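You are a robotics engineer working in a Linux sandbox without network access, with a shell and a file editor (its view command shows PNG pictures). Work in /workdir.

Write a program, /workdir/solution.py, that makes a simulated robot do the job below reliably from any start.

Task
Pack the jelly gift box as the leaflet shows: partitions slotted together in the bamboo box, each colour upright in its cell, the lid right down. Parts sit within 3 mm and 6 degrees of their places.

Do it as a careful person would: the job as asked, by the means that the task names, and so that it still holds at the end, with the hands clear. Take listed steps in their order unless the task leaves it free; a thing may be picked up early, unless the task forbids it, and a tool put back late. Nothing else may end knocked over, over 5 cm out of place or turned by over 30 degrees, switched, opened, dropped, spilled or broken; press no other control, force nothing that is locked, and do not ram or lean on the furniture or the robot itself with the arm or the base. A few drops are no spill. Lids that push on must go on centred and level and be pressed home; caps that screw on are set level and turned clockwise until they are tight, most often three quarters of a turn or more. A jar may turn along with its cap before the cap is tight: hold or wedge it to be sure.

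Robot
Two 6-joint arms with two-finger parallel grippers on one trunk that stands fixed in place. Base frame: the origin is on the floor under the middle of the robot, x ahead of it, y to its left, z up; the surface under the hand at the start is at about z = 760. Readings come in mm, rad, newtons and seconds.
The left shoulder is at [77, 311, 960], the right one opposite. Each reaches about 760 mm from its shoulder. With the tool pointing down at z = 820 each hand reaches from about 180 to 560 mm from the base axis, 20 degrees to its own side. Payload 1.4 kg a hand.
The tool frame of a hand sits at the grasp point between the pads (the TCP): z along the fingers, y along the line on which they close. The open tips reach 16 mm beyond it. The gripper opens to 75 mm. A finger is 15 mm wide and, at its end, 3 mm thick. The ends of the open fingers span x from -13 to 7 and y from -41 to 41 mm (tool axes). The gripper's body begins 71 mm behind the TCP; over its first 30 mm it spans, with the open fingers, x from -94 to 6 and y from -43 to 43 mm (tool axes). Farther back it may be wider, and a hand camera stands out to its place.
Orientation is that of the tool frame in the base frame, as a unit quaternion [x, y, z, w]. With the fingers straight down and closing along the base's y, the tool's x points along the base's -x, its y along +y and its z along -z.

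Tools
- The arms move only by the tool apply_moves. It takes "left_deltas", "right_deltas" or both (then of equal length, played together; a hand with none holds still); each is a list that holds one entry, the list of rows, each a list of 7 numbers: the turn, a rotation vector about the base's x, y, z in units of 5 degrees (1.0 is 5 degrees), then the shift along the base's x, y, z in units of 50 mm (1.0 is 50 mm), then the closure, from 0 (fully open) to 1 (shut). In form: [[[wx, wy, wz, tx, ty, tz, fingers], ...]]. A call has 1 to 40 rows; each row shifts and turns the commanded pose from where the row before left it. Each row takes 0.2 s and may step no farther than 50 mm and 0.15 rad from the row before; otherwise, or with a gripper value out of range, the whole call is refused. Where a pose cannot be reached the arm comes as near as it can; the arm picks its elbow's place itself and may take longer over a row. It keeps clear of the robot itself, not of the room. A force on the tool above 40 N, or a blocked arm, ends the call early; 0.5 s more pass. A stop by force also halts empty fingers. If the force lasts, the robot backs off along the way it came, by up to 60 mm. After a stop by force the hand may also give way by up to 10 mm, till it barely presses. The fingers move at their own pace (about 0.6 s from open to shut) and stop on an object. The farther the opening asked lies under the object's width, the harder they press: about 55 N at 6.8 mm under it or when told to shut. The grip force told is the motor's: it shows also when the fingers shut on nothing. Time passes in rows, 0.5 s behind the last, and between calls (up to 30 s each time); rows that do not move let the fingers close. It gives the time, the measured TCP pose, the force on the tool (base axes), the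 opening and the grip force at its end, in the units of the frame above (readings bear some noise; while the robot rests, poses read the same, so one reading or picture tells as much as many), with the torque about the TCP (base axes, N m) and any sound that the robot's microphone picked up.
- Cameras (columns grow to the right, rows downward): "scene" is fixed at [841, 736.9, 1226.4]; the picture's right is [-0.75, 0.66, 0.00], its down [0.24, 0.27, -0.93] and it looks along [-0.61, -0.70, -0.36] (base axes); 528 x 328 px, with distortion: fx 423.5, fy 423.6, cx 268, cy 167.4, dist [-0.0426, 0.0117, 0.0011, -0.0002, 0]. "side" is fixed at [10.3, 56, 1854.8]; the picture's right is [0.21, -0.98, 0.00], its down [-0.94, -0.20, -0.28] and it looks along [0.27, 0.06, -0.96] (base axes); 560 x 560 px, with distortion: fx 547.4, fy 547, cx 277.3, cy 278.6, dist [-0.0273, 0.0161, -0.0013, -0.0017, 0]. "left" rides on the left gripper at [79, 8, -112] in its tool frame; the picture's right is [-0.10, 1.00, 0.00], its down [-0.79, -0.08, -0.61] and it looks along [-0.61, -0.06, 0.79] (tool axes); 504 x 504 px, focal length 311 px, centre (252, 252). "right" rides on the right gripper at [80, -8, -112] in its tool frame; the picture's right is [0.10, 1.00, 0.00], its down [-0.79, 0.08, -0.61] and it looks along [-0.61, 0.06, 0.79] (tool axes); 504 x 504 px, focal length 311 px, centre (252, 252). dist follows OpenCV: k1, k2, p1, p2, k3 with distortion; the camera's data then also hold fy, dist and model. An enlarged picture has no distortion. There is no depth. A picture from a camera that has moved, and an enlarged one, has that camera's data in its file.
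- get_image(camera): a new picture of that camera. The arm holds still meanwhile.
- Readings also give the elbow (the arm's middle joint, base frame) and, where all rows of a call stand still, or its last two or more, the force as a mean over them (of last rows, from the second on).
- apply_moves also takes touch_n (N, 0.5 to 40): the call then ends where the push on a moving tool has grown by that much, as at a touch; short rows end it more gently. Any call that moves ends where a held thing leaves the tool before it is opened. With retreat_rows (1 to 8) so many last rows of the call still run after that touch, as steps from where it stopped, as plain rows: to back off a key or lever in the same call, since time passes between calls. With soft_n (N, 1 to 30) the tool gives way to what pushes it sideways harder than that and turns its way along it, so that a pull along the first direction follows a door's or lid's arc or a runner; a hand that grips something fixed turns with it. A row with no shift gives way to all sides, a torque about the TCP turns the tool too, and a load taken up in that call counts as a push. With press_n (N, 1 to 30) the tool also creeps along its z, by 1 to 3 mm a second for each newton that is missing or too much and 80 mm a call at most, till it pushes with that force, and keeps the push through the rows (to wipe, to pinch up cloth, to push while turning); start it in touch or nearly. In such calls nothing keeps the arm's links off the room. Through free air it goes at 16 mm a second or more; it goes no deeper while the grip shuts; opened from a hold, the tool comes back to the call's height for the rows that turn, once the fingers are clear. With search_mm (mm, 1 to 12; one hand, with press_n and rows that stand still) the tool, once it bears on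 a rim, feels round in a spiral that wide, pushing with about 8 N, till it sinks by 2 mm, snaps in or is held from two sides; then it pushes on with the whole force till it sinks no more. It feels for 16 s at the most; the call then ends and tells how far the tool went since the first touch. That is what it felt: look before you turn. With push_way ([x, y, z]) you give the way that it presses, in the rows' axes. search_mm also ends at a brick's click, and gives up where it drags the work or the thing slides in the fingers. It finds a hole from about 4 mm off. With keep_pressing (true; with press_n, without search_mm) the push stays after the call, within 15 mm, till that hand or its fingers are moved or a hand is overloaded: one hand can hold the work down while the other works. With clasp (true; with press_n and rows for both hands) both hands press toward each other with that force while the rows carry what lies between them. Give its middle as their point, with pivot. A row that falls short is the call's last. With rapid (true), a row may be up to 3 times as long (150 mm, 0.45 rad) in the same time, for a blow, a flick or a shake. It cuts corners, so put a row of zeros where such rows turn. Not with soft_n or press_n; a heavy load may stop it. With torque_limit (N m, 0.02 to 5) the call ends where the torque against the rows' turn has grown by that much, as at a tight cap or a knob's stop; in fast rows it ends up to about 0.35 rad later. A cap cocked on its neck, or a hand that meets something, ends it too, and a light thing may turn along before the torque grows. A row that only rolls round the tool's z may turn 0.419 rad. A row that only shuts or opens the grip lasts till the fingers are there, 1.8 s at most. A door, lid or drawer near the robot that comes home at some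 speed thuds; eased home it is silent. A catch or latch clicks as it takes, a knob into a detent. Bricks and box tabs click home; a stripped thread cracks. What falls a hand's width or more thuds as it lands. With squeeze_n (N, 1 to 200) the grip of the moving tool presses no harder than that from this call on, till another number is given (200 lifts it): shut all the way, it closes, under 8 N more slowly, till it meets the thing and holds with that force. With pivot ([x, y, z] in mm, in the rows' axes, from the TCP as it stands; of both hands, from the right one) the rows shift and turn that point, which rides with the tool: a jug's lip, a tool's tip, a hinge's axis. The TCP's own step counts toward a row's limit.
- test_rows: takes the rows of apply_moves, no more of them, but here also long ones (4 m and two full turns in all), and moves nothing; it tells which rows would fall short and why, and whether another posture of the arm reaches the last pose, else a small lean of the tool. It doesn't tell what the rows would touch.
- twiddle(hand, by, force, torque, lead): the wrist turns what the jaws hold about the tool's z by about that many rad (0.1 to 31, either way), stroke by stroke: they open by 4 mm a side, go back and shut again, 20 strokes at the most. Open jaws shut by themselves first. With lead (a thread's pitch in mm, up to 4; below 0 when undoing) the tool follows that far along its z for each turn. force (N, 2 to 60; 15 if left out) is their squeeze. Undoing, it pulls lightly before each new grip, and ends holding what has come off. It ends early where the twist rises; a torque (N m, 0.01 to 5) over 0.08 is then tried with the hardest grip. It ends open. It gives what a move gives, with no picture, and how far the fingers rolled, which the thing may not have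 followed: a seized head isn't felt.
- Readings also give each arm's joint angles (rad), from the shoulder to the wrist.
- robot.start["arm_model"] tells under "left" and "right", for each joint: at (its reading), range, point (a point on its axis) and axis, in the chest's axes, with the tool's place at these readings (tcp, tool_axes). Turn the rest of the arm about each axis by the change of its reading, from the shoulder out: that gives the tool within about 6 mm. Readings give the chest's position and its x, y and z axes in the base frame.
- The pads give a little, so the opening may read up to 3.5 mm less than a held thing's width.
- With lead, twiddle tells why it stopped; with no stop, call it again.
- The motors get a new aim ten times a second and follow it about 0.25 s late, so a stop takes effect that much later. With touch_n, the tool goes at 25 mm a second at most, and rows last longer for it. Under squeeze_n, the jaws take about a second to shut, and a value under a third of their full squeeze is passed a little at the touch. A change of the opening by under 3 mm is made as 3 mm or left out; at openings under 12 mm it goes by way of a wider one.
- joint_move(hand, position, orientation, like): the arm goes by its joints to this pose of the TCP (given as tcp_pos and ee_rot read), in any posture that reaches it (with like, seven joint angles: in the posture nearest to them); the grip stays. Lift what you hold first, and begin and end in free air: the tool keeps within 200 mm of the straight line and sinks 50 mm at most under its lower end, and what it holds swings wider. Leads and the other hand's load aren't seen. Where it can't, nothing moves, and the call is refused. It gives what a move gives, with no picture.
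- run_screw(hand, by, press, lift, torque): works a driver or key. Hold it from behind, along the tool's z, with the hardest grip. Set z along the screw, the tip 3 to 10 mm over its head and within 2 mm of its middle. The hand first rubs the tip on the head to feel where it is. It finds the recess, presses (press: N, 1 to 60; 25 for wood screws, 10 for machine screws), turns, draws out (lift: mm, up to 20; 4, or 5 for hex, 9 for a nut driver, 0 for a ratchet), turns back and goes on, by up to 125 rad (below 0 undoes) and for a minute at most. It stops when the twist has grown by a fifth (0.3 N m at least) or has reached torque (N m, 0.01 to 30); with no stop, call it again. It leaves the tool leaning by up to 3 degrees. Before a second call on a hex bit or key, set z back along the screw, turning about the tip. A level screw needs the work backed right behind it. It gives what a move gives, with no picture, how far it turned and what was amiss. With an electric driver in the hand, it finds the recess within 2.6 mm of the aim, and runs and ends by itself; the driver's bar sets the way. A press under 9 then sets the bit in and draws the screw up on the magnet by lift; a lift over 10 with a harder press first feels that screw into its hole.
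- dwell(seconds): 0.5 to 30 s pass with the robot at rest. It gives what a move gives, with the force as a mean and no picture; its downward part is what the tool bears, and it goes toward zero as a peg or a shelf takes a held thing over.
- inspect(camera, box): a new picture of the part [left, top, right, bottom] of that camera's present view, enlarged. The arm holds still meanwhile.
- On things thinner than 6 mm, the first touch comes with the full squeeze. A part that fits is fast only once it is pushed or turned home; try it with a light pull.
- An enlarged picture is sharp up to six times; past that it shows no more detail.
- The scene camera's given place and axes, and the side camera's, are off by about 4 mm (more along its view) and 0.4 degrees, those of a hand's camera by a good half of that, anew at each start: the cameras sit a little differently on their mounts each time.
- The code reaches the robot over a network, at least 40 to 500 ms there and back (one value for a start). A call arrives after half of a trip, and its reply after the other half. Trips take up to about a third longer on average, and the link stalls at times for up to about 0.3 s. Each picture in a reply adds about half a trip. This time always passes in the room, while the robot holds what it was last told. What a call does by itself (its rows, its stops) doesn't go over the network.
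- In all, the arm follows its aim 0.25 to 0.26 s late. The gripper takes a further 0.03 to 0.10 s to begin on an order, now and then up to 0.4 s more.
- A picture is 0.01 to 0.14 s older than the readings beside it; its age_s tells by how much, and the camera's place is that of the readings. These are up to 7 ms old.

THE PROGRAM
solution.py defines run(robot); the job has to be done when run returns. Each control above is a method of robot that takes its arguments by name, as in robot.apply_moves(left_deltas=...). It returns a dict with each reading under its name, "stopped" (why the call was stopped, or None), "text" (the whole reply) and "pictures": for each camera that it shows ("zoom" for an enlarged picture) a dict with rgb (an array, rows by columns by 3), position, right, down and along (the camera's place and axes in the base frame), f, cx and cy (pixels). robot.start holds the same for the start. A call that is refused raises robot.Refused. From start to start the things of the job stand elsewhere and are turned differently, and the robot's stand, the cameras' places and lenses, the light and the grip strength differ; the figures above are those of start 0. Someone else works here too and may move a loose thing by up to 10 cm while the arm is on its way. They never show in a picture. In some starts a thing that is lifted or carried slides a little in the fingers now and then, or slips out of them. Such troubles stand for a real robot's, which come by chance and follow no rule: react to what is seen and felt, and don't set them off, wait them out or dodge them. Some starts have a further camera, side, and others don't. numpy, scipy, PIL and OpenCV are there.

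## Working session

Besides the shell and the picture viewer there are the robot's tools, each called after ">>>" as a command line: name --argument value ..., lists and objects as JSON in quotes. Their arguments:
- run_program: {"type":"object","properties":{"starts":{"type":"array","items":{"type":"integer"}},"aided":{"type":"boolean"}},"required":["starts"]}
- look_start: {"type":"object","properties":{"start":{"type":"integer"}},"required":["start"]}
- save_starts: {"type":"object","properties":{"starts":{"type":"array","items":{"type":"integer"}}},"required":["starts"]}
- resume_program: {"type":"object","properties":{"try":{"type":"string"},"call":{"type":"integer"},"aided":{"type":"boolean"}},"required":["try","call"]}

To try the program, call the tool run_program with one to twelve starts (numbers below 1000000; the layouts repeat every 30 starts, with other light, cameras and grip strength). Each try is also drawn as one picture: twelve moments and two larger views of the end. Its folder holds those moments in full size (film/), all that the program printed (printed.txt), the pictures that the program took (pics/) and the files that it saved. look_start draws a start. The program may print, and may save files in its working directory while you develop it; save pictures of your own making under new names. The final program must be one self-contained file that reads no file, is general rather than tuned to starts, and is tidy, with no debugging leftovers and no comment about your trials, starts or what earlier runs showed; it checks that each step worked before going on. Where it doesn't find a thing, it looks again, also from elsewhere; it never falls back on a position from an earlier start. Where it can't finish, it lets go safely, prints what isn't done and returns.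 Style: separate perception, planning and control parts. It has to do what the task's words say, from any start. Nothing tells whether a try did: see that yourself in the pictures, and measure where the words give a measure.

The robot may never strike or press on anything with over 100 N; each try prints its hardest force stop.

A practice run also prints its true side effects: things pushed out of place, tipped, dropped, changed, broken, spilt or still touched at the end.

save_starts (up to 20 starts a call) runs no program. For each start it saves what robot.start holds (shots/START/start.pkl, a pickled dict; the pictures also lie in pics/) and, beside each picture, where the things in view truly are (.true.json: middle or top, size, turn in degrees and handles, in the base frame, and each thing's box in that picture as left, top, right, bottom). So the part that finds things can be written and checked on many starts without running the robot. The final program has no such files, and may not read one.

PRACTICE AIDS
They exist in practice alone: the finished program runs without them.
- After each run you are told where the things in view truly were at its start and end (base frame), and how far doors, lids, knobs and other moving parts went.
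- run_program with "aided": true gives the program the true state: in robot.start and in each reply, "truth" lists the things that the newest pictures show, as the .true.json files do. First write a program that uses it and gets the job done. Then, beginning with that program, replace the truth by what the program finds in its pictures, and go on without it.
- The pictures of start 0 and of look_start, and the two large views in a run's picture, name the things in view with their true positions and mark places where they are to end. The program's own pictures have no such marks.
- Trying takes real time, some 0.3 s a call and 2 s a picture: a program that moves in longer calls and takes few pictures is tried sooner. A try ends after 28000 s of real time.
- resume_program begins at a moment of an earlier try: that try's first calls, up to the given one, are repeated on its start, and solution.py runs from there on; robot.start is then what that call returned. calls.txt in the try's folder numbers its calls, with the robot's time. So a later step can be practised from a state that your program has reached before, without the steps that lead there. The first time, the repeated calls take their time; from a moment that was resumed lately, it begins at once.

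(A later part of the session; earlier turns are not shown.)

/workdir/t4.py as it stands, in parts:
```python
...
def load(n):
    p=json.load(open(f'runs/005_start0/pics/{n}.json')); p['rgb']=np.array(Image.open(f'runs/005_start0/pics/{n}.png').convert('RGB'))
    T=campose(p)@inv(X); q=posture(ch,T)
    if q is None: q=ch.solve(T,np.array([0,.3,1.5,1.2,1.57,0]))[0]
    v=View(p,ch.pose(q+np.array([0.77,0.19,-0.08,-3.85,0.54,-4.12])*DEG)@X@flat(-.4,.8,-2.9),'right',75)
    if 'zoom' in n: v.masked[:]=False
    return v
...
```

```bash
cd /workdir && cat parts/3_perception.py
```

```text
# ======================================================================================
# Perception
# ======================================================================================

# The fingers' outlines in the right hand's picture, shut and fully open.
FINGERS = np.array([
    [[(245, 213), (251, 213), (251, 232), (234, 358), (157, 358), (168, 328), (229, 246)],
     [(257, 214), (262, 215), (274, 252), (310, 305), (345, 360), (248, 360), (253, 232)]],
    [[(167, 205), (174, 207), (174, 232), (155, 358), (15, 358), (43, 315), (138, 240)],
     [(333, 220), (338, 221), (363, 258), (414, 308), (468, 360), (329, 360), (326, 240)]]], float)

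CHANNELS = {
    "wood": lambda r, g, b: 0.6 * r + 0.4 * g - b,
    "bright": lambda r, g, b: (r + g + b) / 3,
    "white": lambda r, g, b: np.minimum(np.minimum(r, g), b),
    "red": lambda r, g, b: r - (g + b) / 2,
}


def gripper_mask(side, opening, size):
    mask = np.zeros(size, np.uint8)
    for outline in FINGERS[0] + (FINGERS[1] - FINGERS[0]) * opening / 75:
        cv2.fillPoly(mask, [outline.round().astype(np.int32)], 1)
    mask[358:] = 1
    mask = cv2.dilate(mask, cv2.getStructuringElement(cv2.MORPH_ELLIPSE, (15, 15)))
    return (mask if side == "right" else mask[:, ::-1]) > 0


def sample(image, pixels, how=cv2.INTER_LINEAR):
    grid = pixels.reshape(len(pixels), -1, 2).astype(np.float32)
    values = cv2.remap(image, grid[..., 0], grid[..., 1], how, borderMode=cv2.BORDER_REPLICATE)
    return values.reshape(pixels.shape[:-1] + image.shape[2:])


class View:
    """A hand camera's picture, and where it was taken from."""

    def __init__(self, picture, pose, side, opening):
        self.rgb = picture["rgb"].astype(np.float32)
        self.focal, self.centre = picture["f"], np.array([picture["cx"], picture["cy"]]) - 0.5
        self.pose = pose
        self.masked = gripper_mask(side, opening, self.rgb.shape[:2])

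    def channel(self, name):
        return CHANNELS[name](*cv2.split(self.rgb))

    def project(self, points):
        local = carry(inv(self.pose), points)
        return local[..., :2] / np.maximum(local[..., 2:], 1) * self.focal + self.centre

    def shows(self, pixels):
        inside = ((pixels > 3) & (pixels < np.array(self.masked.shape[::-1]) - 4)).all(-1)
        columns, rows = pixels[inside].round().astype(int).T
        inside[inside] = ~self.masked[rows, columns]
        return inside


class Plan:
    """A view redrawn as a map of the level plane at height z."""

    def __init__(self, view, z, centre, radius, cell):
        steps = np.arange(-radius, radius + cell, cell)
        x, y = np.meshgrid(centre[0] + steps, centre[1] + steps, indexing="ij")
        self.points, self.cell = np.dstack([x, y, np.full_like(x, z)]), cell
        pixels = view.project(self.points)
        self.seen = view.shows(pixels)
        self.rgb = sample(view.rgb, pixels)

    def channel(self, name):
        return CHANNELS[name](*cv2.split(self.rgb))

    def match(self, evidence, pattern, radius, yaws):
        """For each cell, the best agreement of the evidence with a turned pattern, and its yaw."""
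        evidence = np.where(self.seen, evidence, 0).astype(np.float32)
        count = int(radius / self.cell)
        x, y = np.mgrid[-count:count + 1, -count:count + 1] * self.cell
        best, best_yaw = np.full(evidence.shape, -np.inf), np.zeros(evidence.shape)
        for yaw in yaws:
            cos, sin = np.cos(yaw), np.sin(yaw)
            kernel = pattern(np.abs(x * cos + y * sin), np.abs(y * cos - x * sin)).astype(np.float32)
            score = cv2.filter2D(evidence, -1, kernel / np.abs(kernel).sum(), borderType=cv2.BORDER_CONSTANT)
            best_yaw[score > best] = yaw
            best = np.maximum(best, score)
        return best, best_yaw

    def peaks(self, score, least, apart, most):
        """The cells with the highest scores, some way apart."""
        score, found = score.copy(), []
        while len(found) < most and score.max() > least:
            found.append(np.unravel_index(score.argmax(), score.shape))
            score[norm(self.points - self.points[found[-1]], axis=2) < apart] = -np.inf
        return found


def spread(x, y, z, roll_degrees, pitch_degrees, yaw_degrees):
    """How uncertain a pose is, along and about its own axes."""
    return np.array([x, y, z, roll_degrees * DEG, pitch_degrees * DEG, yaw_degrees * DEG])


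@dataclass
class Fit:
    pose: np.ndarray
    support: float      # the share of the edge samples in sight that were found
    count: int          # how many were found


def edge_offsets(image, pixels, normals, reach, response):
    """Searches across edges. Gives how far off each one lies, and how strong it is."""
    steps = np.arange(-reach - 2, reach + 2.01, 0.5)
    tangents = normals[:, ::-1] * [1, -1]
    grid = (pixels[:, None, None] + steps[:, None, None] * normals[:, None, None]
            + np.array([-1.5, 0, 1.5])[:, None] * tangents[:, None, None])
    strength = response(sample(image, grid, cv2.INTER_CUBIC).mean(2))
    steps = steps[3:-3]
    peak = (strength[:, 1:-1] >= strength[:, :-2]) & (strength[:, 1:-1] > strength[:, 2:])
    score = np.where(peak, strength[:, 1:-1] * np.exp(-0.5 * (steps[1:-1] / reach) ** 2), 0)
    best = score.argmax(1) + 1
    before, top, after = (strength[np.arange(len(pixels)), best + i] for i in (-1, 0, 1))
    fine = np.clip(0.5 * (before - after) / np.minimum(before - 2 * top + after, -1e-6), -1, 1)
    return steps[best] + 0.5 * fine, np.where(score.max(1) > 0, top, 0)


def rise(profile):
    return profile[:, 4:-2] - profile[:, 2:-4]


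def change(profile):
    return norm(rise(profile), axis=2)


def ridge(profile):
    return profile[:, 3:-3] - (profile[:, :-6] + profile[:, 6:]) / 2


def in_sight(view, shape, pose, others):
    """Which of a shape's edge samples the view shows."""
    eye, world = view.pose[:3, 3], carry(pose, shape.points)
    seen = view.shows(view.project(world)) & ~shape.hides(carry(inv(pose), eye), shape.points)
    for other in others:
        back = inv(other.pose)
        seen[seen] = ~other.shape.hides(carry(back, eye), carry(back, world[seen]), 1.0)
    return seen


def edge_normals(view, pose, points, along):
    pixels = view.project(carry(pose, points))
    return pixels, unit(view.project(carry(pose, points + 0.1 * along)) - pixels)[:, ::-1] * [1, -1]


def find_edges(view, shape, pose, others, reach):
    """Pairs the shape's edge samples in sight with edges in the picture.

    Gives the samples, the pixels found, the edges' normals and weights from 0 to 1."""
    eye, seen = carry(inv(pose), view.pose[:3, 3]), in_sight(view, shape, pose, others)
    kind, points, along, inward = (values[seen] for values in (shape.kind, shape.points, shape.along, shape.inward))
    rays = unit(points - eye)
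    aside = unit(np.cross(rays, along))
    outline = np.zeros(len(points), bool)
    for sign in (1, -1) if shape.outline else ():
        free = (kind <= CREASE) & ~shape.hides(eye, points + sign * 0.15 * aside + 80 * rays)
        inward[free], outline[free] = -sign * aside[free], True
    pixels, normals = edge_normals(view, pose, points, along)
    normals[(normals * (view.project(carry(pose, points + 0.1 * inward)) - pixels)).sum(1) < 0] *= -1
    offsets, weights = np.zeros(len(points)), np.full(len(points), np.nan)
    coarse = reach > 5
    for chosen, channel, response in ((outline, shape.outline, rise), (kind == BORDER, shape.face, rise),
                                      (kind == LINE, shape.face, ridge),
                                      ((kind == CREASE) & ~outline & (reach < 3), None, change)):
        if chosen.any():
            image = view.channel(channel) if channel else view.rgb
            if coarse and channel == "wood":
                image = cv2.GaussianBlur(2 * np.clip(image, -10, 40), (0, 0), 1)
            offsets[chosen], strength = edge_offsets(image, pixels[chosen], normals[chosen], reach, response)
            weights[chosen] = np.clip(strength / 20, 0, 1) ** 2
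    used = ~np.isnan(weights)
    return points[used], (pixels + offsets[:, None] * normals)[used], normals[used], weights[used]


def fit_pose(view, shape, guess, doubt, others=(), reach=8.0, start=None):
    """Moves a shape, held to a guess by the given doubt, onto its edges in the picture."""
    pose = guess if start is None else start
    for reach in [reach / 2 ** i for i in range(6) if reach / 2 ** i > 2.4] + [2.0, 2.0]:
        points, pixels, normals, weights = find_edges(view, shape, pose, others, reach)
        if len(points) < 8:
            return Fit(guess, 0.0, 0)
        for step in range(5):
            seen_as = inv(view.pose) @ pose
            local = carry(seen_as, points)
            misses = ((view.project(carry(pose, points)) - pixels) * normals).sum(1)
            pull = np.c_[normals, -(normals * local[:, :2]).sum(1) / local[:, 2]] * view.focal / local[:, 2:]
            pull = pull @ seen_as[:3, :3]
            slope = np.c_[pull, np.cross(points, pull)]
            trust = weights / (1 + (misses / (reach / 4 if step else reach)) ** 2) ** 2 / (reach / 2)
            drift = gap(inv(guess) @ pose, np.eye(4))
            pose = pose @ nudge(-np.linalg.solve(slope.T @ (slope * trust[:, None]) + np.diag(doubt ** -2.0),
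                                                 slope.T @ (trust * misses) + drift / doubt ** 2))
    found = (np.abs(misses) < 0.9) & (weights > 0.1)
    return Fit(pose, found.mean(), found.sum())


def fit_strip(view, shape, guess, doubt, others=(), reach=8.0):
    """Like fit_pose. A partition's few cross edges lie close together and look alike, so its
    place along its length is first searched for with all of them at once."""
    pose = fit_pose(view, shape, guess, np.r_[0.01, doubt[1:]], others, reach).pose
    cross = in_sight(view, shape, pose, others) & (shape.kind == CREASE)
    if cross.any():
        shifts = np.arange(-3 * doubt[0], 3 * doubt[0], 0.1)
        scores = []
        for shift in shifts:
            pixels, normals = edge_normals(view, pose @ flat(shift, 0, 0), shape.points[cross], shape.along[cross])
            sides = sample(view.rgb, pixels[:, None] + np.array([-0.7, 0.7])[:, None] * normals[:, None])
            scores.append(np.sqrt(norm(sides[:, 0] - sides[:, 1], axis=1) + 4).sum() - (shift / doubt[0]) ** 2)
        pose = pose @ flat(shifts[np.argmax(scores)], 0, 0)
    return fit_pose(view, shape, guess, doubt, others, 2.0, start=pose)


def box_candidates(view, centre, radius):
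    """Rough poses of wood-coloured rectangles of the box's size."""
    def pattern(u, v):
        outside = np.maximum(u - 115, v - 63)
        return (outside < -4) - 1.5 * ((outside > 8) & (outside < 28))

    plan = Plan(view, TABLE + 12, centre, radius + 150, 4.0)
    wood = plan.channel("wood") / (plan.channel("bright") + 10)
    score, yaw = plan.match(np.clip((wood - 0.25) * 10, -1, 1), pattern, 170, np.arange(-180, 0, 4) * DEG)
    return [flat(*plan.points[cell][:2], TABLE, yaw[cell]) for cell in plan.peaks(score, 0.45, 60, 3)]


def strip_candidates(view, shape, centre, radius, z):
    """Rough poses of thin, pale bars of a partition's length."""
    half = shape.corners[:, 0].max()

    def pattern(u, v):
        return ((u < half - 2) * ((v < 1.6) - 0.3 * ((v > 4) & (v < 8)))
                - 1.5 * ((u > half + 3) & (u < half + 16) & (v < 1.6)))

    plan = Plan(view, z + STRIP_HEIGHT, centre, radius + half, 1.5)
    bright = plan.channel("bright")
    pale = (bright - cv2.morphologyEx(bright, cv2.MORPH_OPEN, np.ones((6, 6)))) / 12 - 1.5
    evidence = np.clip(np.minimum(pale, plan.channel("wood") / 5), -1, 1)
    score, yaw = plan.match(evidence, pattern, half + 16, np.arange(-180, 0, 80 / half) * DEG)
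    return [flat(*plan.points[cell][:2], z, yaw[cell]) for cell in plan.peaks(score, 0.4, 20, 6)]


def lid_candidates(view, centre, radius, z):
    """Rough poses of red bands with a bow across their middle."""
    def pattern(u, v):
        return (((u < 5) & (v < 58)) | ((u < 20) & (v < 7))) - 0.4 * ((u > 10) & (u < 24) & (v > 22) & (v < 60))

    plan = Plan(view, z + LID_HEIGHT, centre, radius + 60, 2.0)
    red, green, blue = cv2.split(plan.rgb)
    evidence = np.clip(((red - np.maximum(green, blue)) - 2 * np.abs(green - blue)) / (red + 20) * 10 - 1.5, -1, 1)
    score, yaw = plan.match(evidence, pattern, 66, np.arange(-180, 0, 3) * DEG)
    return [flat(*plan.points[cell][:2], z, yaw[cell]) for cell in plan.peaks(score, 0.5, 40, 3)]


def cup_candidates(view, centre, radius, z):
    """Rough poses of the white rings that are printed on the cups' tops."""
    def pattern(u, v):
        r = np.hypot(u, v)
        return (np.abs(r - 15.3) < 0.7) - 0.5 * (np.abs(r - 12.8) < 0.9)

    plan = Plan(view, z + CUP_HEIGHT, centre, radius + 20, 0.8)
    white = plan.channel("white")
    line = white - cv2.morphologyEx(white, cv2.MORPH_OPEN, np.ones((5, 5)))
    score, _ = plan.match(np.clip(line / 10 - 1, -1, 1), pattern, 17, [0])
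    return [flat(*plan.points[cell][:2], z) for cell in plan.peaks(score, 0.35, 25, 16)]


def cup_colour(view, pose):
    """The name of the colour of a cup's top, or None if it has none."""
    pixels = view.project(carry(pose, np.vstack([circle(r, CUP_HEIGHT, 24) for r in (9, 11, 13)])))
    colour = np.median(sample(view.rgb, pixels[:, None])[view.shows(pixels), 0], axis=0)
    hue, saturation, _ = cv2.cvtColor(colour.reshape(1, 1, 3).astype(np.float32), cv2.COLOR_RGB2HSV)[0, 0]
    names = ((13, "red"), (65, "orange"), (170, "green"), (245, "blue"), (325, "purple"), (361, "red"))
    return next(name for limit, name in names if hue < limit) if saturation > 0.18 else None


def calibrate(arms, sightings, box):
    """Finds the joints' zero errors, the cameras' mounts and the box, from looks at the box.

    A sighting is an arm, its joint readings, its slack, and the box's pose in its camera."""
    doubt = np.r_[np.full(6, 3 * DEG), spread(2, 2, 2, 0.3, 0.3, 0.3)]
    noise = spread(0.5, 0.5, 0.7, 0.15, 0.15, 0.1)

    def unpack(numbers):
        errors = numbers[4:].reshape(len(arms), 12)
        moved = flat(*numbers[:3]) @ box @ flat(0, 0, 0, numbers[3] * DEG)
        return moved, errors, dict(zip(arms, errors * doubt))

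    def misses(numbers):
        pose, errors, of = unpack(numbers)
        seen = [arm.chain.pose(joints + of[arm][:6] + slack) @ arm.design_mount @ nudge(of[arm][6:]) @ local
                for arm, joints, slack, local in sightings]
        return np.r_[np.ravel([gap(s, pose) / noise for s in seen]), errors.ravel(), numbers[2] / 1.0]

    result = least_squares(misses, np.zeros(4 + 12 * len(arms)), loss="soft_l1", f_scale=2.0)
    pose, _, of = unpack(result.x)
    return pose, of, np.sqrt(np.mean(result.fun[:6 * len(sightings)] ** 2))
```

```bash
cd /workdir && cat parts/4_planning.py parts/5_control.py parts/6_job.py devhooks.py g1.py dev.py
```

```text
# ======================================================================================
# Planning
# ======================================================================================

def bearing(chain, point):
    """The direction from the arm's foot to a point."""
    away = point[:2] - chain.points[0, :2]
    return np.arctan2(away[1], away[0])


def posture(chain, pose):
    """The joints for a pose with the elbow up, or None if that is not well within reach."""
    swing = bearing(chain, pose[:3, 3])
    roll = wrap(swing - yaw_of(pose) + np.pi)
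    joints, miss = chain.solve(pose, np.array([swing, 0.7, 1.2, 1.0, 1.57, roll]))
    free = np.minimum(joints - chain.limits[:, 0], chain.limits[:, 1] - joints)
    return joints if miss < 0.1 and free.min() > 0.09 and joints[2] > 0.4 else None


def reaches(chain, *poses):
    return all(posture(chain, pose) is not None for pose in poses)


def line(chain, joints, goal, step):
    """Joints along the straight line to a pose, at most step mm apart."""
    start = chain.pose(joints)
    way = gap(goal, start)
    count = int(np.ceil(max(norm(way[:3]), norm(way[3:]) * 330, 0.01) / step))
    path = []
    for i in range(count):
        joints, miss = chain.solve(between(start, goal, (i + 1) / count), joints)
        if miss > 1:
            raise Trouble("a pose is out of reach")
        path.append(joints)
    return path


def swing_path(chain, joints, end):
    """Joints along an even sweep between two postures that does not dip on the way."""
    first, last = chain.pose(joints), chain.pose(end)
    way = gap(last, first)
    count = int(np.ceil(max(norm(way[:3]) / 30, norm(way[3:]) / 0.09, np.abs(end - joints).max() / 0.1, 1)))
    path = []
    for part in np.arange(1, count + 1) / count:
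        mean = joints + (end - joints) * part
        path.append(chain.solve(at_height(chain.pose(mean), first[2, 3] + way[2] * part), mean)[0])
    return path


def facing(point, distance, yaw, pitch, roll=0.0):
    """The hand's pose that shows a point at a distance, clear of the fingers in the picture."""
    pose = hand_pose(point, yaw, pitch) @ nudge([0, 0, 0, roll, 0, 0])
    return pose @ flat(0.25 * distance - 80, 0, 112 - 0.97 * distance)


def viewpoint(chain, point, distance, swing=0.0):
    """The steepest view of a point that the arm reaches, or None."""
    for pitch in (0, 10, 20, 30, 40, 50):
        pose = facing(point, distance, bearing(chain, point) + swing, pitch * DEG)
        if pose[2, 3] > TABLE + 95 and reaches(chain, pose):
            return pose
    return None


def calibration_views(chain, box, count):
    """Views of the box from postures as different as can be, in the order of the wrist's roll."""
    centre = box[:3, 3] + [0, 0, 15]
    poses = [facing(centre, distance, bearing(chain, centre) + swing * DEG, pitch * DEG, roll * DEG)
             for distance in (220, 290) for swing in (-65, -30, 0, 30, 65)
             for pitch in (0, 18, 36) for roll in (-15, 15)]
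    options = [(pose, posture(chain, pose)) for pose in poses if pose[2, 3] > TABLE + 115]
    options = [option for option in options if option[1] is not None]
    scale = np.array([3, 2, 1.5, 2, 2, 1])
    chosen = options[:1]
    while len(chosen) < min(count, len(options)):
        chosen.append(max(options, key=lambda o: min(norm((o[1] - c[1]) * scale) for c in chosen)))
    return [pose for pose, joints in sorted(chosen, key=lambda c: c[1][5])]


# ======================================================================================
# Control
# ======================================================================================

TRANSIT = TABLE + 112       # the tool's height for moves across the table


def camera_pose(picture):
    axes = np.c_[picture["right"], picture["down"], picture["along"]]
    return frame(Rotation.from_matrix(axes).as_matrix(), picture["position"])


class Arm:
    """One arm with its hand and camera. Poses and joints are true ones, not the readings.

    A joint trails its command by a dead band of friction, so the command leads the wanted
    angle in the direction of travel, by an amount that is learnt on the way."""

    FRICTION = np.array([4, 15, 10, 7, 7, 8]) * 1e-3
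    BACKLASH = np.array([0.12 * DEG, 0, 0, 0, 0, 0])
    RUN_UP = np.array([9, 10, 10, 12, 14, 16]) * 1e-3       # travel that gets a joint sliding evenly

    def __init__(self, robot, side):
        self.robot, self.side = robot, side
        self.chain = Chain(robot.start, side)
        self.errors = np.zeros(12)                          # the joints' zeros, the camera's mount
        self.lead = np.array([-self.FRICTION, self.FRICTION])
        self.heading = np.zeros(6)                          # each joint's last direction, -1 to 1
        self.closure = 0.0
        self._note(robot.start)
        self.command = self.chain.pose(self.reading)
        self.design_mount = inv(self.command) @ camera_pose(robot.start["pictures"][side])
        self.aim = self.joints

    @property
    def slack(self):
        return -self.BACKLASH * self.heading

    @property
    def joints(self):
        return self.reading + self.errors[:6] + self.slack

    @property
    def pose(self):
        return self.chain.pose(self.joints)

    def correct(self, errors):
        self.aim = self.aim + errors[:6] - self.errors[:6]
        self.errors = errors

    def _note(self, reply):
        tool = frame(Rotation.from_quat(reply[self.side + "_ee_rot"]).as_matrix(), reply[self.side + "_tcp_pos"])
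        self.reading = self.chain.solve(tool, np.array(reply[self.side + "_joint angles"])[Chain.JOINTS])[0]
        self.opening = reply[self.side + "_gripper_width"]
        self.force = np.array(reply[self.side + "_contact_force"])

    def _lead(self):
        return self.lead[0] + (self.lead[1] - self.lead[0]) * (self.heading + 1) / 2

    def _play(self, rows, **options):
        for first in range(0, len(rows), 40):
            reply = self.robot.apply_moves(**{self.side + "_deltas": [rows[first:first + 40]]}, **options)
            self._note(reply)
            if reply["stopped"]:
                print("STOP", reply["stopped"], reply["text"]) #DEV
                self.aim = self.joints
                self.command = self.chain.pose(self.reading + self._lead())
                raise Trouble("the %s arm stopped: %s" % (self.side, reply["stopped"]))

    def follow(self, path):
        """Takes the joints through a path, a row for each of its points."""
        rows = []
        for joints in path:
            self.heading = np.clip(self.heading + (joints - self.aim) / 7e-4, -1, 1)
            self.aim = joints
            command = self.chain.pose(joints - self.errors[:6] - self.slack + self._lead())
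            step = gap(command, self.command)
            parts = int(max(norm(step[:3]) / 48, norm(step[3:]) / 0.145)) + 1
            rows += [np.r_[step[3:] / (5 * DEG * parts), step[:3] / (50 * parts), self.closure].tolist()] * parts
            self.command = command
        self._play(rows)

    def learn(self, gain):
        """Corrects the leads by what the last move, which met nothing, fell short."""
        shortfall = gain * np.clip(self.aim - self.joints, -0.02, 0.02)
        self.lead[0] += np.where(self.heading < -0.9, shortfall, 0)
        self.lead[1] += np.where(self.heading > 0.9, shortfall, 0)

    def slide(self, goal, step=5.0):
        """Moves the hand along a straight line."""
        self.follow(line(self.chain, self.aim, goal, step))

    def lift(self, height, step=5.0):
        self.slide(raised(self.chain.pose(self.aim), height), step)

    def travel(self, goal, height=TRANSIT):
        """Goes up to a safe height, across, and down to the goal."""
        here = self.chain.pose(self.aim)
        above = at_height(goal, max(height, goal[2, 3]))
        end = posture(self.chain, above)
        if end is None:
            raise Trouble("a pose is out of reach")
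        path = line(self.chain, self.aim, at_height(here, max(height, here[2, 3])), 15)
        path += swing_path(self.chain, path[-1], end)
        self.follow(path + line(self.chain, end, goal, 15))

    def stroke(self, goal, rise=16.0):
        """Comes down to the goal from above. Every joint runs up to its angle the same way each
        time, so that a stroke's shortfall repeats and can be taken out of the next one."""
        path = line(self.chain, self.aim, raised(goal, rise), 8)
        down = np.array([path[-1]] + line(self.chain, path[-1], goal, rise / 4.99))
        travel = down[-1] - down[0]
        way = np.where(travel < -2e-3, -1, 1)
        extra = way * np.maximum(self.RUN_UP - way * travel, 0)
        fade = np.linspace(1, 0, len(down))[:, None]
        self.follow(path[:-1] + [down[0] - extra] + list(down - extra * fade))
        self.learn(0.85)

    def miss(self, goal, points=((0, 0, 0),)):
        """How far the given points of the hand are from where the goal puts them."""
        return norm(carry(self.pose, points) - carry(goal, points), axis=1).max()

    def settle(self, goal, within, points=((0, 0, 0),), tries=5):
        for _ in range(tries):
            self.stroke(goal)
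            LOG.append(("stroke", round(self.miss(goal, points), 1), ((self.aim - self.joints) * 1e3).round(1))) #DEV
            if self.miss(goal, points) < within:
                break

    def grip(self, opening, squeeze=None):
        self.closure = 1 - opening / 75
        self._play([[0.0] * 6 + [self.closure]] * 2, **({"squeeze_n": squeeze} if squeeze else {}))

    def look(self):
        reply = self.robot.get_image(camera=self.side)
        picture = reply["pictures"][self.side]
        self.reading = self.chain.solve(camera_pose(picture) @ inv(self.design_mount), self.reading)[0]
        view = View(picture, self.pose @ self.design_mount @ nudge(self.errors[6:]), self.side, self.opening)
        keep(view, self, reply) #DEV
        return view


# ======================================================================================
# The job
# ======================================================================================

ANYWHERE = spread(20, 20, 20, 5, 5, 5)


class Job:
    def __init__(self, robot):
        self.left, self.right = Arm(robot, "left"), Arm(robot, "right")
        self.box = Thing("box", BOX, None)

    def park(self, arm):
        side = 1 if arm is self.left else -1
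        arm.travel(hand_pose((270, 400 * side, TABLE + 190), -0.2 * side, 10 * DEG))

    def spot_box(self, view, near, doubt=ANYWHERE, others=()):
        for guess in box_candidates(view, near, 200):
            fit = fit_pose(view, BOX, guess, doubt, others, reach=40)
            print("  box", view.n, show(fit.pose), "%.2f %d" % (fit.support, fit.count)) #DEV
            if fit.support > 0.75 and fit.count > 60:
                return fit.pose
        return None

    def find_box(self):
        for point in ((460, -40), (520, 40), (400, -120), (400, 60), (540, -140), (300, 0)):
            self.right.travel(viewpoint(self.right.chain, np.r_[point, TABLE], 350))
            pose = self.spot_box(self.right.look(), point)
            if pose is not None:
                self.box.pose = at_height(levelled(pose), TABLE)
                return
        raise Trouble("the box was not found")

    def sight_box(self, arm):
        sightings = []
        for pose in calibration_views(arm.chain, self.box.pose, 6):
            arm.travel(pose)
            view = arm.look()
            seen = self.spot_box(view, self.box.pose[:2, 3])
            if seen is not None:
                if abs(wrap(yaw_of(seen) - yaw_of(self.box.pose))) > np.pi / 2:
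                    seen = seen @ flat(0, 0, 0, np.pi)
                sightings.append((arm, arm.reading, arm.slack, inv(view.pose) @ seen))
        return sightings

import pickle, sys
np.set_printoptions(precision=1, suppress=True, linewidth=200)
LOG = []
SHOTS = []
def keep(view, arm, reply):
    view.n = len(SHOTS)
    SHOTS.append(1)
    pic = reply["pictures"][arm.side]
    pickle.dump(dict(pic=pic, pose=view.pose, side=arm.side, opening=arm.opening, tool=arm.pose, truth=reply.get("truth"),
                     time=reply.get("time_s"), errors=arm.errors, fits=[]), open("shot%03d.pkl" % view.n, "wb"))
def show(T): return np.r_[T[:3,3],np.degrees(gap(T,levelled(T))[3:5]),np.degrees(yaw_of(T))]
def run(robot):
    j=Job(robot); L,R=j.left,j.right
    T={}
    for t in robot.start['truth']: T.setdefault(t['name'],[]).append(t)
    j.park(L); j.find_box(); S=j.sight_box(R); j.park(R); S+=j.sight_box(L); j.park(L)
    B,of,rms=calibrate([L,R],S,j.box.pose); print(show(B),rms,T['bamboo box'][0]['centre'])
    for a in (L,R): a.correct(of[a]); print(a.errors[:6]/DEG,a.errors[6:9])
    def shot(a,pose,tag,zoom=None):
        if pose is None or not reaches(a.chain,pose): print('unreach',tag); return
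        a.travel(pose); v=a.look(); print(tag,v.n)
    c=lambda n:np.array(T[n][0]['centre'],float)
    p=c('long partition'); shot(R,viewpoint(R.chain,p+[-50,0,0],280),'strips')
    R.grip(20)
    for dx in (0,-34,-102):
        g=hand_pose(p+[dx,-26,43],np.pi/2); R.travel(raised(g,16)); LOG.clear(); R.settle(g,.3,[(0,0,0),(-100,0,0)],5); print(*LOG,sep='\n'); print('strip',R.look().n)
    shot(R,facing(p+[-20,0,0],190,0,.2),'stripside'); shot(R,facing(p+[-20,0,0],190,-.6,.3),'stripside')
    R.grip(75); p=c('clear lid')
    shot(R,viewpoint(R.chain,p,280),'lid')
    for yaw,pi in ((0,0),(0,.4),(.8,.2),(1.57,0),(-.8,.2),(-1.4,0)): shot(R,facing(p+[0,0,12],180,yaw,pi),'lid')
    j.park(R); p=c('blue jelly cup')
    shot(L,viewpoint(L.chain,p,260),'cups'); L.grip(55)
    for t in T['jelly cup'][:3]:
        g=hand_pose(np.array(t['centre'])+[0,0,50],bearing(L.chain,np.array(t['centre'])),.25); L.travel(raised(g,16)); LOG.clear(); L.settle(g,.3,tries=5); print(*LOG,sep='\n'); print('cup',L.look().n)
    j.park(L)
    r=robot.joint_move(hand='left',position=[300,380,950],orientation=robot.start['left_ee_rot']); print(r['text'])
    r=robot.apply_moves(left_deltas=[[[0,0,0,0,0,0,L.closure]]]); print(r['left_tcp_pos'])
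    for k in range(4):
        r=robot.apply_moves(left_deltas=[[[0,0,0,.2*(-1)**k,.2*(-1)**k,.2*(-1)**k,L.closure]]*3]); print(r['left_tcp_pos'])
import glob,pickle,json,sys,time
from PIL import Image
for _f in sorted(glob.glob('/workdir/parts/[0-9]*.py')): exec(compile(open(_f).read(),_f,'exec'))
np.set_printoptions(precision=2,suppress=True,linewidth=200)
def campose(p): return frame(Rotation.from_matrix(np.c_[p['right'],p['down'],p['along']]).as_matrix(),p['position'])
def toolpose(r,h): return frame(Rotation.from_quat(r[h+'_ee_rot']).as_matrix(),r[h+'_tcp_pos'])
def draw(view,things,S=2,im=None,col=(255,0,255)):
    if im is None:
        im=view.rgb.copy(); im[view.masked]=im[view.masked]*.7+40
        im=cv2.resize(im.astype(np.uint8),None,fx=S,fy=S,interpolation=cv2.INTER_CUBIC)
    for sh,T in things:
        P=sh.points[~sh.hides(carry(inv(T),view.pose[:3,3]),sh.points)]
        for u in (view.project(carry(T,P))+.5)*S-.5:
            if 0<=u[0]<im.shape[1]-1 and 0<=u[1]<im.shape[0]-1: cv2.circle(im,(int(round(u[0])),int(round(u[1]))),1 if S>2 else 0,col,-1)
    return im
def save(ims,cols,name='v/a.png'):
    ims=list(ims)
    while len(ims)%cols: ims.append(ims[0]*0)
    Image.fromarray(np.vstack([np.hstack(ims[i:i+cols]) for i in range(0,len(ims),cols)])).save(name)
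def show(T): return np.r_[T[:3,3],np.degrees(gap(T,levelled(T))[3:5]),np.degrees(yaw_of(T))]
def shot(run,n):
    d=pickle.load(open(glob.glob(f'runs/{run:03d}_*/shot{n:03d}.pkl')[0],'rb')); v=View(d['pic'],d['pose'],d['side'],d['opening']); v.d=d; v.n=n; return v
def truth(v,name): return [flat(*t['centre'][:2],t['foot_top_z'][0],t['yaw']*DEG) for t in v.d['truth'] if t['name']==name]
def crop(v,things,point,half=40,S=6):
    im=draw(v,things,S); u=((v.project(np.array(point,float))+.5)*S).astype(int); h=half*S
    im=np.pad(im,((h,h),(h,h),(0,0))); u=np.clip(u,0,504*S); return im[u[1]:u[1]+2*h,u[0]:u[0]+2*h]
def face(v,T,xs,zs,y,S,axis='xz',step=2):
    x,z=np.meshgrid(np.arange(xs[0],xs[1],1/S),np.arange(zs[1],zs[0],-1/S))
    P={'xz':[x,x*0+y,z],'xy':[x,z,x*0+y],'yz':[x*0+y,x,z]}[axis]
    im=np.clip(sample(v.rgb,v.project(carry(T,np.dstack(P))),cv2.INTER_CUBIC),0,255).astype(np.uint8).copy()
    for a in range(-130,130,step):
        for b in range(-70,70,step): cv2.circle(im,(int((a-xs[0])*S),int((zs[1]-b)*S)),1 if a%10==0 and b%10==0 else 0,(255,255,0),-1)
    return im
```

```bash
cd /workdir && cat reach.py t6.py m.py; ls runs; cat start0/pics/000_side.true.json 2>/dev/null | head -c 1500; ls shots/0/pics
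```

```text
from vis0 import *
import json
D=R.from_quat([0,1,0,0])
def E(yaw,pitch): return (R.from_euler('z',yaw,degrees=True)*R.from_euler('y',-pitch,degrees=True)*D).as_matrix()
def things(s):
    T={}
    for c in ('scene','side','left','right'):
        for t in json.load(open(f'shots/{s}/pics/000_{c}.true.json'))['things']: T[(t['name'],tuple(t['centre']))]=t
    return list(T.values())
def ok(c,p,yaw,pitch,lift=30):
    b=c.pt[0]; a=np.arctan2(p[1]-b[1],p[0]-b[0]); sg=c.ax[0][2]
    q=np.array([a*sg,0.7,1.2,1.0,1.57,np.clip((a-np.radians(yaw))*sg,-2,2)])
    for dz in (0,lift):
        q,e=c.ik(mk(E(yaw,pitch),np.array(p)+[0,0,dz]),q,margin=0.07)
        if e>.1 or q[2]<0.3: return False
    return True
def minp(c,p,yaws,lift=30):
    for pitch in range(0,56,5):
        if any(ok(c,p,y,pitch,lift) for y in yaws): return pitch
    return 99
if __name__=='__main__':
  for s in range(20):
    st=pickle.load(open(f'shots/{s}/start.pkl','rb')); C={h:Chain(st,h) for h in ('left','right')}; Th=things(s)
    get=lambda n:[t for t in Th if t['name']==n]
    b=get('bamboo box')[0]; B=boxT(*b['centre'][:2],b['yaw']); by=b['yaw']; Rr=C['right']
    o=f"{s:2d} box {b['centre'][:2]} {by}"
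    o+=' long %d/%d'%tuple(minp(Rr,ap(B,np.array([d,0,32.])),[by+180]) for d in (26,78))
    o+=' short '+str([minp(Rr,ap(B,np.array([d,-26,32.])),[by+90]) for d in (-52,0,52)])
    o+=' pickL %d'%minp(Rr,np.array(get('long partition')[0]['centre'])+[0,-26,16],[90,-90])
    o+=' pickS '+str([minp(Rr,np.array(t['centre'])+[0,0,16],[90]) for t in get('short partition')][:1])
    l=get('clear lid')[0]; o+=' lid %d %d'%(minp(Rr,l['centre'][:2]+[830],[(l['yaw']+90)%180-90+k for k in (0,180,-180)],40),minp(Rr,ap(B,np.array([0,0,70.])),[by+180],40))
    print(o)
    o='     '
    for h in C:
        c=C[h]; az=lambda p:np.degrees(np.arctan2(p[1]-c.pt[0][1],p[0]-c.pt[0][0]))
        P=[ap(B,np.array([x,y,42.])) for y in (-26,26) for x in (-78,-26,26,78)]
        o+=h[0]+' cells '+' '.join('%2d'%minp(c,p,[az(p)]) for p in P)
        P=[np.array(t['centre'])+[0,0,19] for t in get('jelly cup')]
        o+=' tray '+' '.join('%2d'%minp(c,p,[az(p)]) for p in P)+' | '
    print(o)
from dev import *
t=time.time()
for n in (0,13,14,15,16,17,18):
    v=shot(11,n)
    for sh in (LONG,SHORT):
        t=time.time(); C=strip_candidates(v,sh,(330,-320),130,766); t=time.time()-t
        for c in C:
            f=fit_strip(v,sh,c,spread(3,3,2,.3,.3,2),reach=6); print(n,'L' if sh is LONG else 'S',show(f.pose),'%.2f %d'%(f.support,f.count),'%.1f'%t)
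for n in (0,13,19,22,24,26):
    v=shot(11,n); t=time.time(); C=lid_candidates(v,(480,-300) if n<26 else (400,200),200,766); t=time.time()-t
    for c in C:
        f=fit_pose(v,LID,c,spread(5,5,3,2,2,3),reach=12); print(n,'lid',show(f.pose),'%.2f %d'%(f.support,f.count),'%.1f'%t)
for n in (0,7,26,27,29):
    v=shot(11,n); t=time.time(); C=cup_candidates(v,(400,200),200,764); t=time.time()-t
    F=[fit_pose(v,CUP,c,spread(4,4,3,.5,.5,.1),reach=3) for c in C]
    print(n,'%.1f'%t,[(int(f.pose[0,3]),int(f.pose[1,3]),round(float(f.support),2),int(f.count),cup_colour(v,f.pose)) for f in F if f.count])
import sys,numpy as np,cv2
from PIL import Image
# m.py out cols size files...
out,cols,size=sys.argv[1],int(sys.argv[2]),int(sys.argv[3])
ims=[]
for f in sys.argv[4:]:
    im=np.array(Image.open(f).convert('RGB')); s=size/max(im.shape[:2])
    im=cv2.resize(im,None,fx=s,fy=s,interpolation=cv2.INTER_CUBIC if s>1 else cv2.INTER_AREA)
    c=np.zeros((size,size,3),np.uint8); c[:im.shape[0],:im.shape[1]]=im[:size,:size]
    cv2.putText(c,f.split('/')[-1][:-4],(5,18),0,0.55,(255,255,0),1)
    ims.append(c)
while len(ims)%cols: ims.append(np.zeros_like(ims[0]))
Image.fromarray(np.vstack([np.hstack(ims[i:i+cols]) for i in range(0,len(ims),cols)])).save(out)
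002_start1
004_start0
005_start0
006_start0
007_start0
007_start4
007_start9
008_start4
009_start4
010_start9
011_start9
012_start9
013_start9
014_start9
000_left.json
000_left.png
000_left.true.json
000_right.json
000_right.png
000_right.true.json
000_scene.json
000_scene.png
000_scene.true.json
000_side.json
000_side.png
000_side.true.json
```

View /workdir/start0/pics/000_side.png

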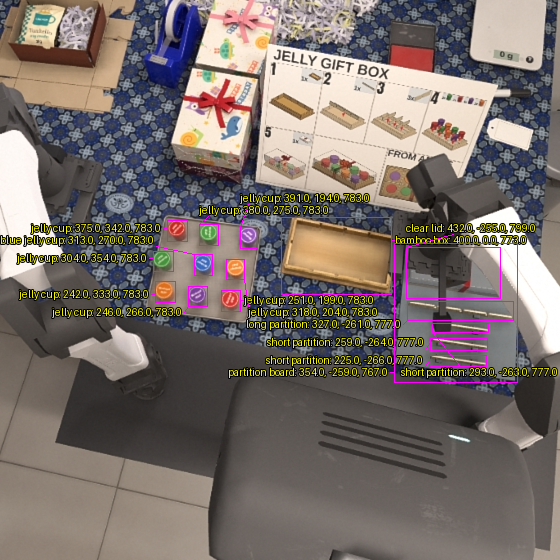

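View /workdir/start0/pics/000_scene.png

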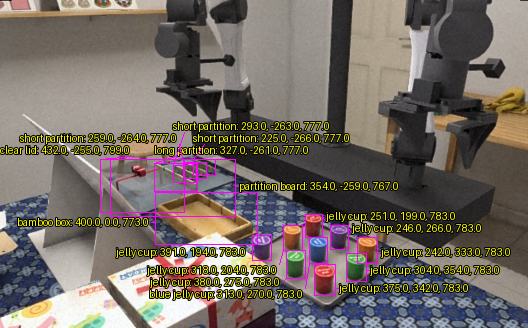

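```bash
cd /workdir && time python reach.py; python - <<'E'
import json
for t in json.load(open('shots/0/pics/000_side.true.json'))['things']: print(t)
print({k:v for k,v in json.load(open('shots/0/pics/000_side.true.json')).items() if k!='things'})
E
```

```text
 0 box [400.0, 0.0] -90.0 long 0/0 short [0, 0, 0] pickL 0 pickS [0] lid 0 0
     l cells  0  0  0  5  0  0  5 15 tray  0  0  0  0  0  0  0  0 | r cells  5  0  0  0 15  5  0  0 tray 45 30 15 55 25 99 45 30 | 
 1 box [406.0, -47.0] -89.0 long 0/0 short [0, 0, 0] pickL 0 pickS [0] lid 0 0
     l cells  0  0  5 15  0  5 15 25 tray  0  0  0  0  0  0  0  0 | r cells  0  0  0  0  5  0  0  0 tray 40 25  5 40 10 45 30 15 | 
 2 box [394.0, -111.0] -90.0 long 0/0 short [0, 0, 0] pickL 0 pickS [0] lid 0 0
     l cells  0  5 15 25  5 15 25 30 tray  0  0  0  0  0  0  0  0 | r cells  0  0  0  0  0  0  0  0 tray 20  5  0 20  0 30 15  0 | 
 3 box [493.0, -6.0] -85.0 long 5/0 short [15, 5, 0] pickL 0 pickS [0] lid 0 20
     l cells  0  5 15 25 10 15 25 30 tray  0  0  0  0  0  0  0  0 | r cells 20 10  5  0 30 20 15 10 tray 99 45 30 99 40 99 99 50 | 
 4 box [443.0, -56.0] -73.0 long 0/0 short [0, 0, 0] pickL 0 pickS [0] lid 0 0
     l cells  0  5 15 25  0 10 20 30 tray  0  0  0  0  0  0  0  0 | r cells  0  0  0  0 10  5  0  0 tray 40 25 10 45 15 50 35 25 | 
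 5 box [549.0, -105.0] -99.0 long 5/0 short [15, 5, 0] pickL 0 pickS [0] lid 25 20
     l cells 25 30 35 45 35 40 50 55 tray  0  0  0  0  0  5 15 15 | r cells 20 10  5  0 30 20 15 10 tray 40 25 15 55 25 99 55 40 | 
 6 box [564.0, 70.0] -105.0 long 35/25 short [99, 45, 30] pickL 0 pickS [0] lid 99 45
     l cells 10 15 15 20 25 25 25 30 tray  0  0  0  0  0 10  5 10 | r cells 50 40 30 20 55 45 35 25 tray 99 99 45 99 99 99 99 99 | 
 7 box [500.0, 0.0] -90.0 long 10/0 short [20, 10, 0] pickL 0 pickS [0] lid 0 20
     l cells  0  5 15 20 10 15 25 30 tray  0  0  0  0  0  0  0  0 | r cells 20 15  5  0 30 25 15 10 tray 55 40 25 99 40 99 99 55 | 
 8 box [445.0, 47.0] -92.0 long 5/0 short [20, 5, 0] pickL 0 pickS [0] lid 0 15
     l cells  0  0  0  5  0  0  5 15 tray  0  0  0  0  0  0  0  0 | r cells 20 10  5  0 30 20 10  5 tray 99 45 30 99 35 99 99 45 | 
 9 box [451.0, -48.0] -90.0 long 0/0 short [0, 0, 0] pickL 0 pickS [0] lid 0 0
     l cells  0  5 15 20  5 15 20 30 tray  0  0  0  0  0  0  0  0 | r cells  5  0  0  0 15 10  0  0 tray 40 15  5 45 20 55 40 25 | 
10 box [508.0, -11.0] -88.0 long 10/0 short [15, 10, 0] pickL 0 pickS [0] lid 0 20
     l cells  5 10 15 25 15 20 25 35 tray  0  0  0  0  0  0  0  0 | r cells 20 15  5  0 30 25 20 15 tray 55 40 25 99 35 99 99 45 | 
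11 box [439.0, -150.0] -88.0 long 0/0 short [0, 0, 0] pickL 0 pickS [0] lid 0 0
     l cells 10 20 30 40 20 25 35 45 tray  0  0  0  0  0  0  0  0 | r cells  0  0  0  0  0  0  0  0 tray 10  0  0 20  5 35 25 15 | 
12 box [514.0, 8.0] -88.0 long 20/5 short [20, 15, 5] pickL 0 pickS [0] lid 20 30
     l cells  0 10 15 25 15 20 25 30 tray  0  0  0  0  0  0  0  0 | r cells 25 15 10  5 35 25 20 15 tray 55 35 25 99 35 99 99 50 | 
13 box [391.0, -77.0] -89.0 long 0/0 short [0, 0, 0] pickL 0 pickS [0] lid 0 0
     l cells  0  0 10 20  0  5 15 25 tray  0  0  0  0  0  0  0  0 | r cells  0  0  0  0  0  0  0  0 tray 25 15  0 30  0 35 25 10 | 
14 box [499.0, -94.0] -71.0 long 0/0 short [0, 0, 0] pickL 0 pickS [0] lid 0 0
     l cells 10 20 30 40 15 25 35 50 tray  0  0  0  0  0  0  0 10 | r cells  0  0  0  0 15 10 10 10 tray 35 25 10 45 20 55 40 30 | 
15 box [511.0, 67.0] -86.0 long 30/20 short [35, 25, 15] pickL 0 pickS [0] lid 15 40
     l cells  0  0 10 15  5 10 20 25 tray  0  0  0  0  0  0  0  0 | r cells 35 25 20 10 40 35 30 20 tray 99 99 45 99 50 99 99 55 | 
16 box [450.0, -150.0] -90.0 long 0/0 short [0, 0, 0] pickL 0 pickS [0] lid 0 0
     l cells 10 20 30 40 20 30 40 50 tray  0  0  0  0  0  0  0  0 | r cells  0  0  0  0  0  0  0  0 tray 20  5  0 25  0 30 20  5 | 
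17 box [507.0, 42.0] -95.0 long 20/10 short [35, 20, 10] pickL 0 pickS [0] lid 0 30
     l cells  0  5 10 15 10 15 20 25 tray  0  0  0  0  0  0  0  0 | r cells 30 20 15  5 40 30 25 15 tray 99 45 35 99 45 99 99 55 | 
18 box [567.0, 60.0] -88.0 long 55/45 short [45, 35, 25] pickL 0 pickS [0] lid 99 99
     l cells 10 15 20 25 20 25 30 35 tray  0  0  0  0  0  5  5 10 | r cells 40 35 25 20 55 45 40 30 tray 99 99 40 99 55 99 99 99 | 
19 box [397.0, 0.0] -120.0 long 0/0 short [0, 0, 0] pickL 0 pickS [0] lid 0 0
     l cells  0  0  0  0  0  0  5  5 tray  0  0  0  0  0  0  0  0 | r cells 10  0  0  0 15  5  0  0 tray 45 30 15 55 25 99 50 35 | 
{'name': 'bamboo box', 'centre': [400.0, 0.0, 773.0], 'size': [230.0, 126.0, 27.0], 'yaw': -90.0, 'tilt': 0, 'foot_top_z': [760.0, 787.0], 'box': [281, 217, 391, 294]}
{'name': 'jelly cup', 'centre': [242.0, 333.0, 783.0], 'size': [35.0, 35.0, 38.0], 'yaw': -86.0, 'tilt': 0, 'foot_top_z': [764.0, 802.0], 'box': [155, 281, 175, 302]}
{'name': 'jelly cup', 'centre': [246.0, 266.0, 783.0], 'size': [35.0, 35.0, 38.0], 'yaw': -46.0, 'tilt': 0, 'foot_top_z': [764.0, 802.0], 'box': [188, 286, 207, 306]}
{'name': 'jelly cup', 'centre': [251.0, 199.0, 783.0], 'size': [35.0, 35.0, 38.0], 'yaw': -6.0, 'tilt': 0, 'foot_top_z': [764.0, 802.0], 'box': [221, 290, 240, 311]}
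{'name': 'jelly cup', 'centre': [304.0, 354.0, 783.0], 'size': [35.0, 35.0, 38.0], 'yaw': 145.0, 'tilt': 0, 'foot_top_z': [764.0, 802.0], 'box': [153, 251, 173, 271]}
{'name': 'jelly cup', 'centre': [318.0, 204.0, 783.0], 'size': [35.0, 35.0, 38.0], 'yaw': 114.0, 'tilt': 0, 'foot_top_z': [764.0, 802.0], 'box': [226, 259, 244, 279]}
{'name': 'jelly cup', 'centre': [375.0, 342.0, 783.0], 'size': [35.0, 35.0, 38.0], 'yaw': 154.0, 'tilt': 0, 'foot_top_z': [764.0, 802.0], 'box': [167, 220, 187, 241]}
{'name': 'jelly cup', 'centre': [380.0, 275.0, 783.0], 'size': [35.0, 35.0, 38.0], 'yaw': -166.0, 'tilt': 0, 'foot_top_z': [764.0, 802.0], 'box': [199, 224, 218, 245]}
{'name': 'jelly cup', 'centre': [391.0, 194.0, 783.0], 'size': [35.0, 35.0, 38.0], 'yaw': 62.0, 'tilt': 0, 'foot_top_z': [764.0, 802.0], 'box': [240, 227, 257, 248]}
{'name': 'long partition', 'centre': [327.0, -261.0, 777.0], 'size': [211.0, 3.0, 22.0], 'yaw': -87.0, 'tilt': 0, 'foot_top_z': [766.0, 788.0], 'box': [407, 301, 513, 320]}
{'name': 'short partition', 'centre': [225.0, -266.0, 777.0], 'size': [107.0, 3.0, 22.0], 'yaw': -87.0, 'tilt': 0, 'foot_top_z': [766.0, 788.0], 'box': [429, 355, 486, 366]}
{'name': 'short partition', 'centre': [259.0, -264.0, 777.0], 'size': [107.0, 3.0, 22.0], 'yaw': -87.0, 'tilt': 0, 'foot_top_z': [766.0, 788.0], 'box': [430, 338, 487, 350]}
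{'name': 'short partition', 'centre': [293.0, -263.0, 777.0], 'size': [107.0, 3.0, 22.0], 'yaw': -87.0, 'tilt': 0, 'foot_top_z': [766.0, 788.0], 'box': [432, 323, 488, 332]}
{'name': 'clear lid', 'centre': [432.0, -255.0, 799.0], 'size': [228.0, 124.0, 67.0], 'yaw': -87.0, 'tilt': 0, 'foot_top_z': [766.0, 833.0], 'box': [406, 247, 500, 298]}
{'name': 'partition board', 'centre': [354.0, -259.0, 767.0], 'size': [240.0, 300.0, 14.0], 'yaw': -87.0, 'tilt': 0, 'foot_top_z': [760.0, 774.0], 'box': [394, 243, 517, 382]}
{'name': 'blue jelly cup', 'centre': [313.0, 270.0, 783.0], 'size': [35.0, 35.0, 38.0], 'yaw': 74.0, 'tilt': 0, 'foot_top_z': [764.0, 802.0], 'box': [194, 254, 212, 275]}
{'time_s': 0.0}
real	0m29.401s
user	0m29.330s
sys	0m0.156s
```

```bash
cd /workdir && ls shots/*/pics/000_side.png | wc -l; python - <<'E'
import glob,cv2,numpy as np
from PIL import Image
import json,os
ims=[]
for s in range(20):
    f=f'shots/{s}/pics/000_side.png'
    if os.path.exists(f): ims.append(f)
print(ims)
os.system('python m.py v/a.png 4 480 '+' '.join(ims[:12]))
E
```

```text
20
['shots/0/pics/000_side.png', 'shots/1/pics/000_side.png', 'shots/2/pics/000_side.png', 'shots/3/pics/000_side.png', 'shots/4/pics/000_side.png', 'shots/5/pics/000_side.png', 'shots/6/pics/000_side.png', 'shots/7/pics/000_side.png', 'shots/8/pics/000_side.png', 'shots/9/pics/000_side.png', 'shots/10/pics/000_side.png', 'shots/11/pics/000_side.png', 'shots/12/pics/000_side.png', 'shots/13/pics/000_side.png', 'shots/14/pics/000_side.png', 'shots/15/pics/000_side.png', 'shots/16/pics/000_side.png', 'shots/17/pics/000_side.png', 'shots/18/pics/000_side.png', 'shots/19/pics/000_side.png']
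```

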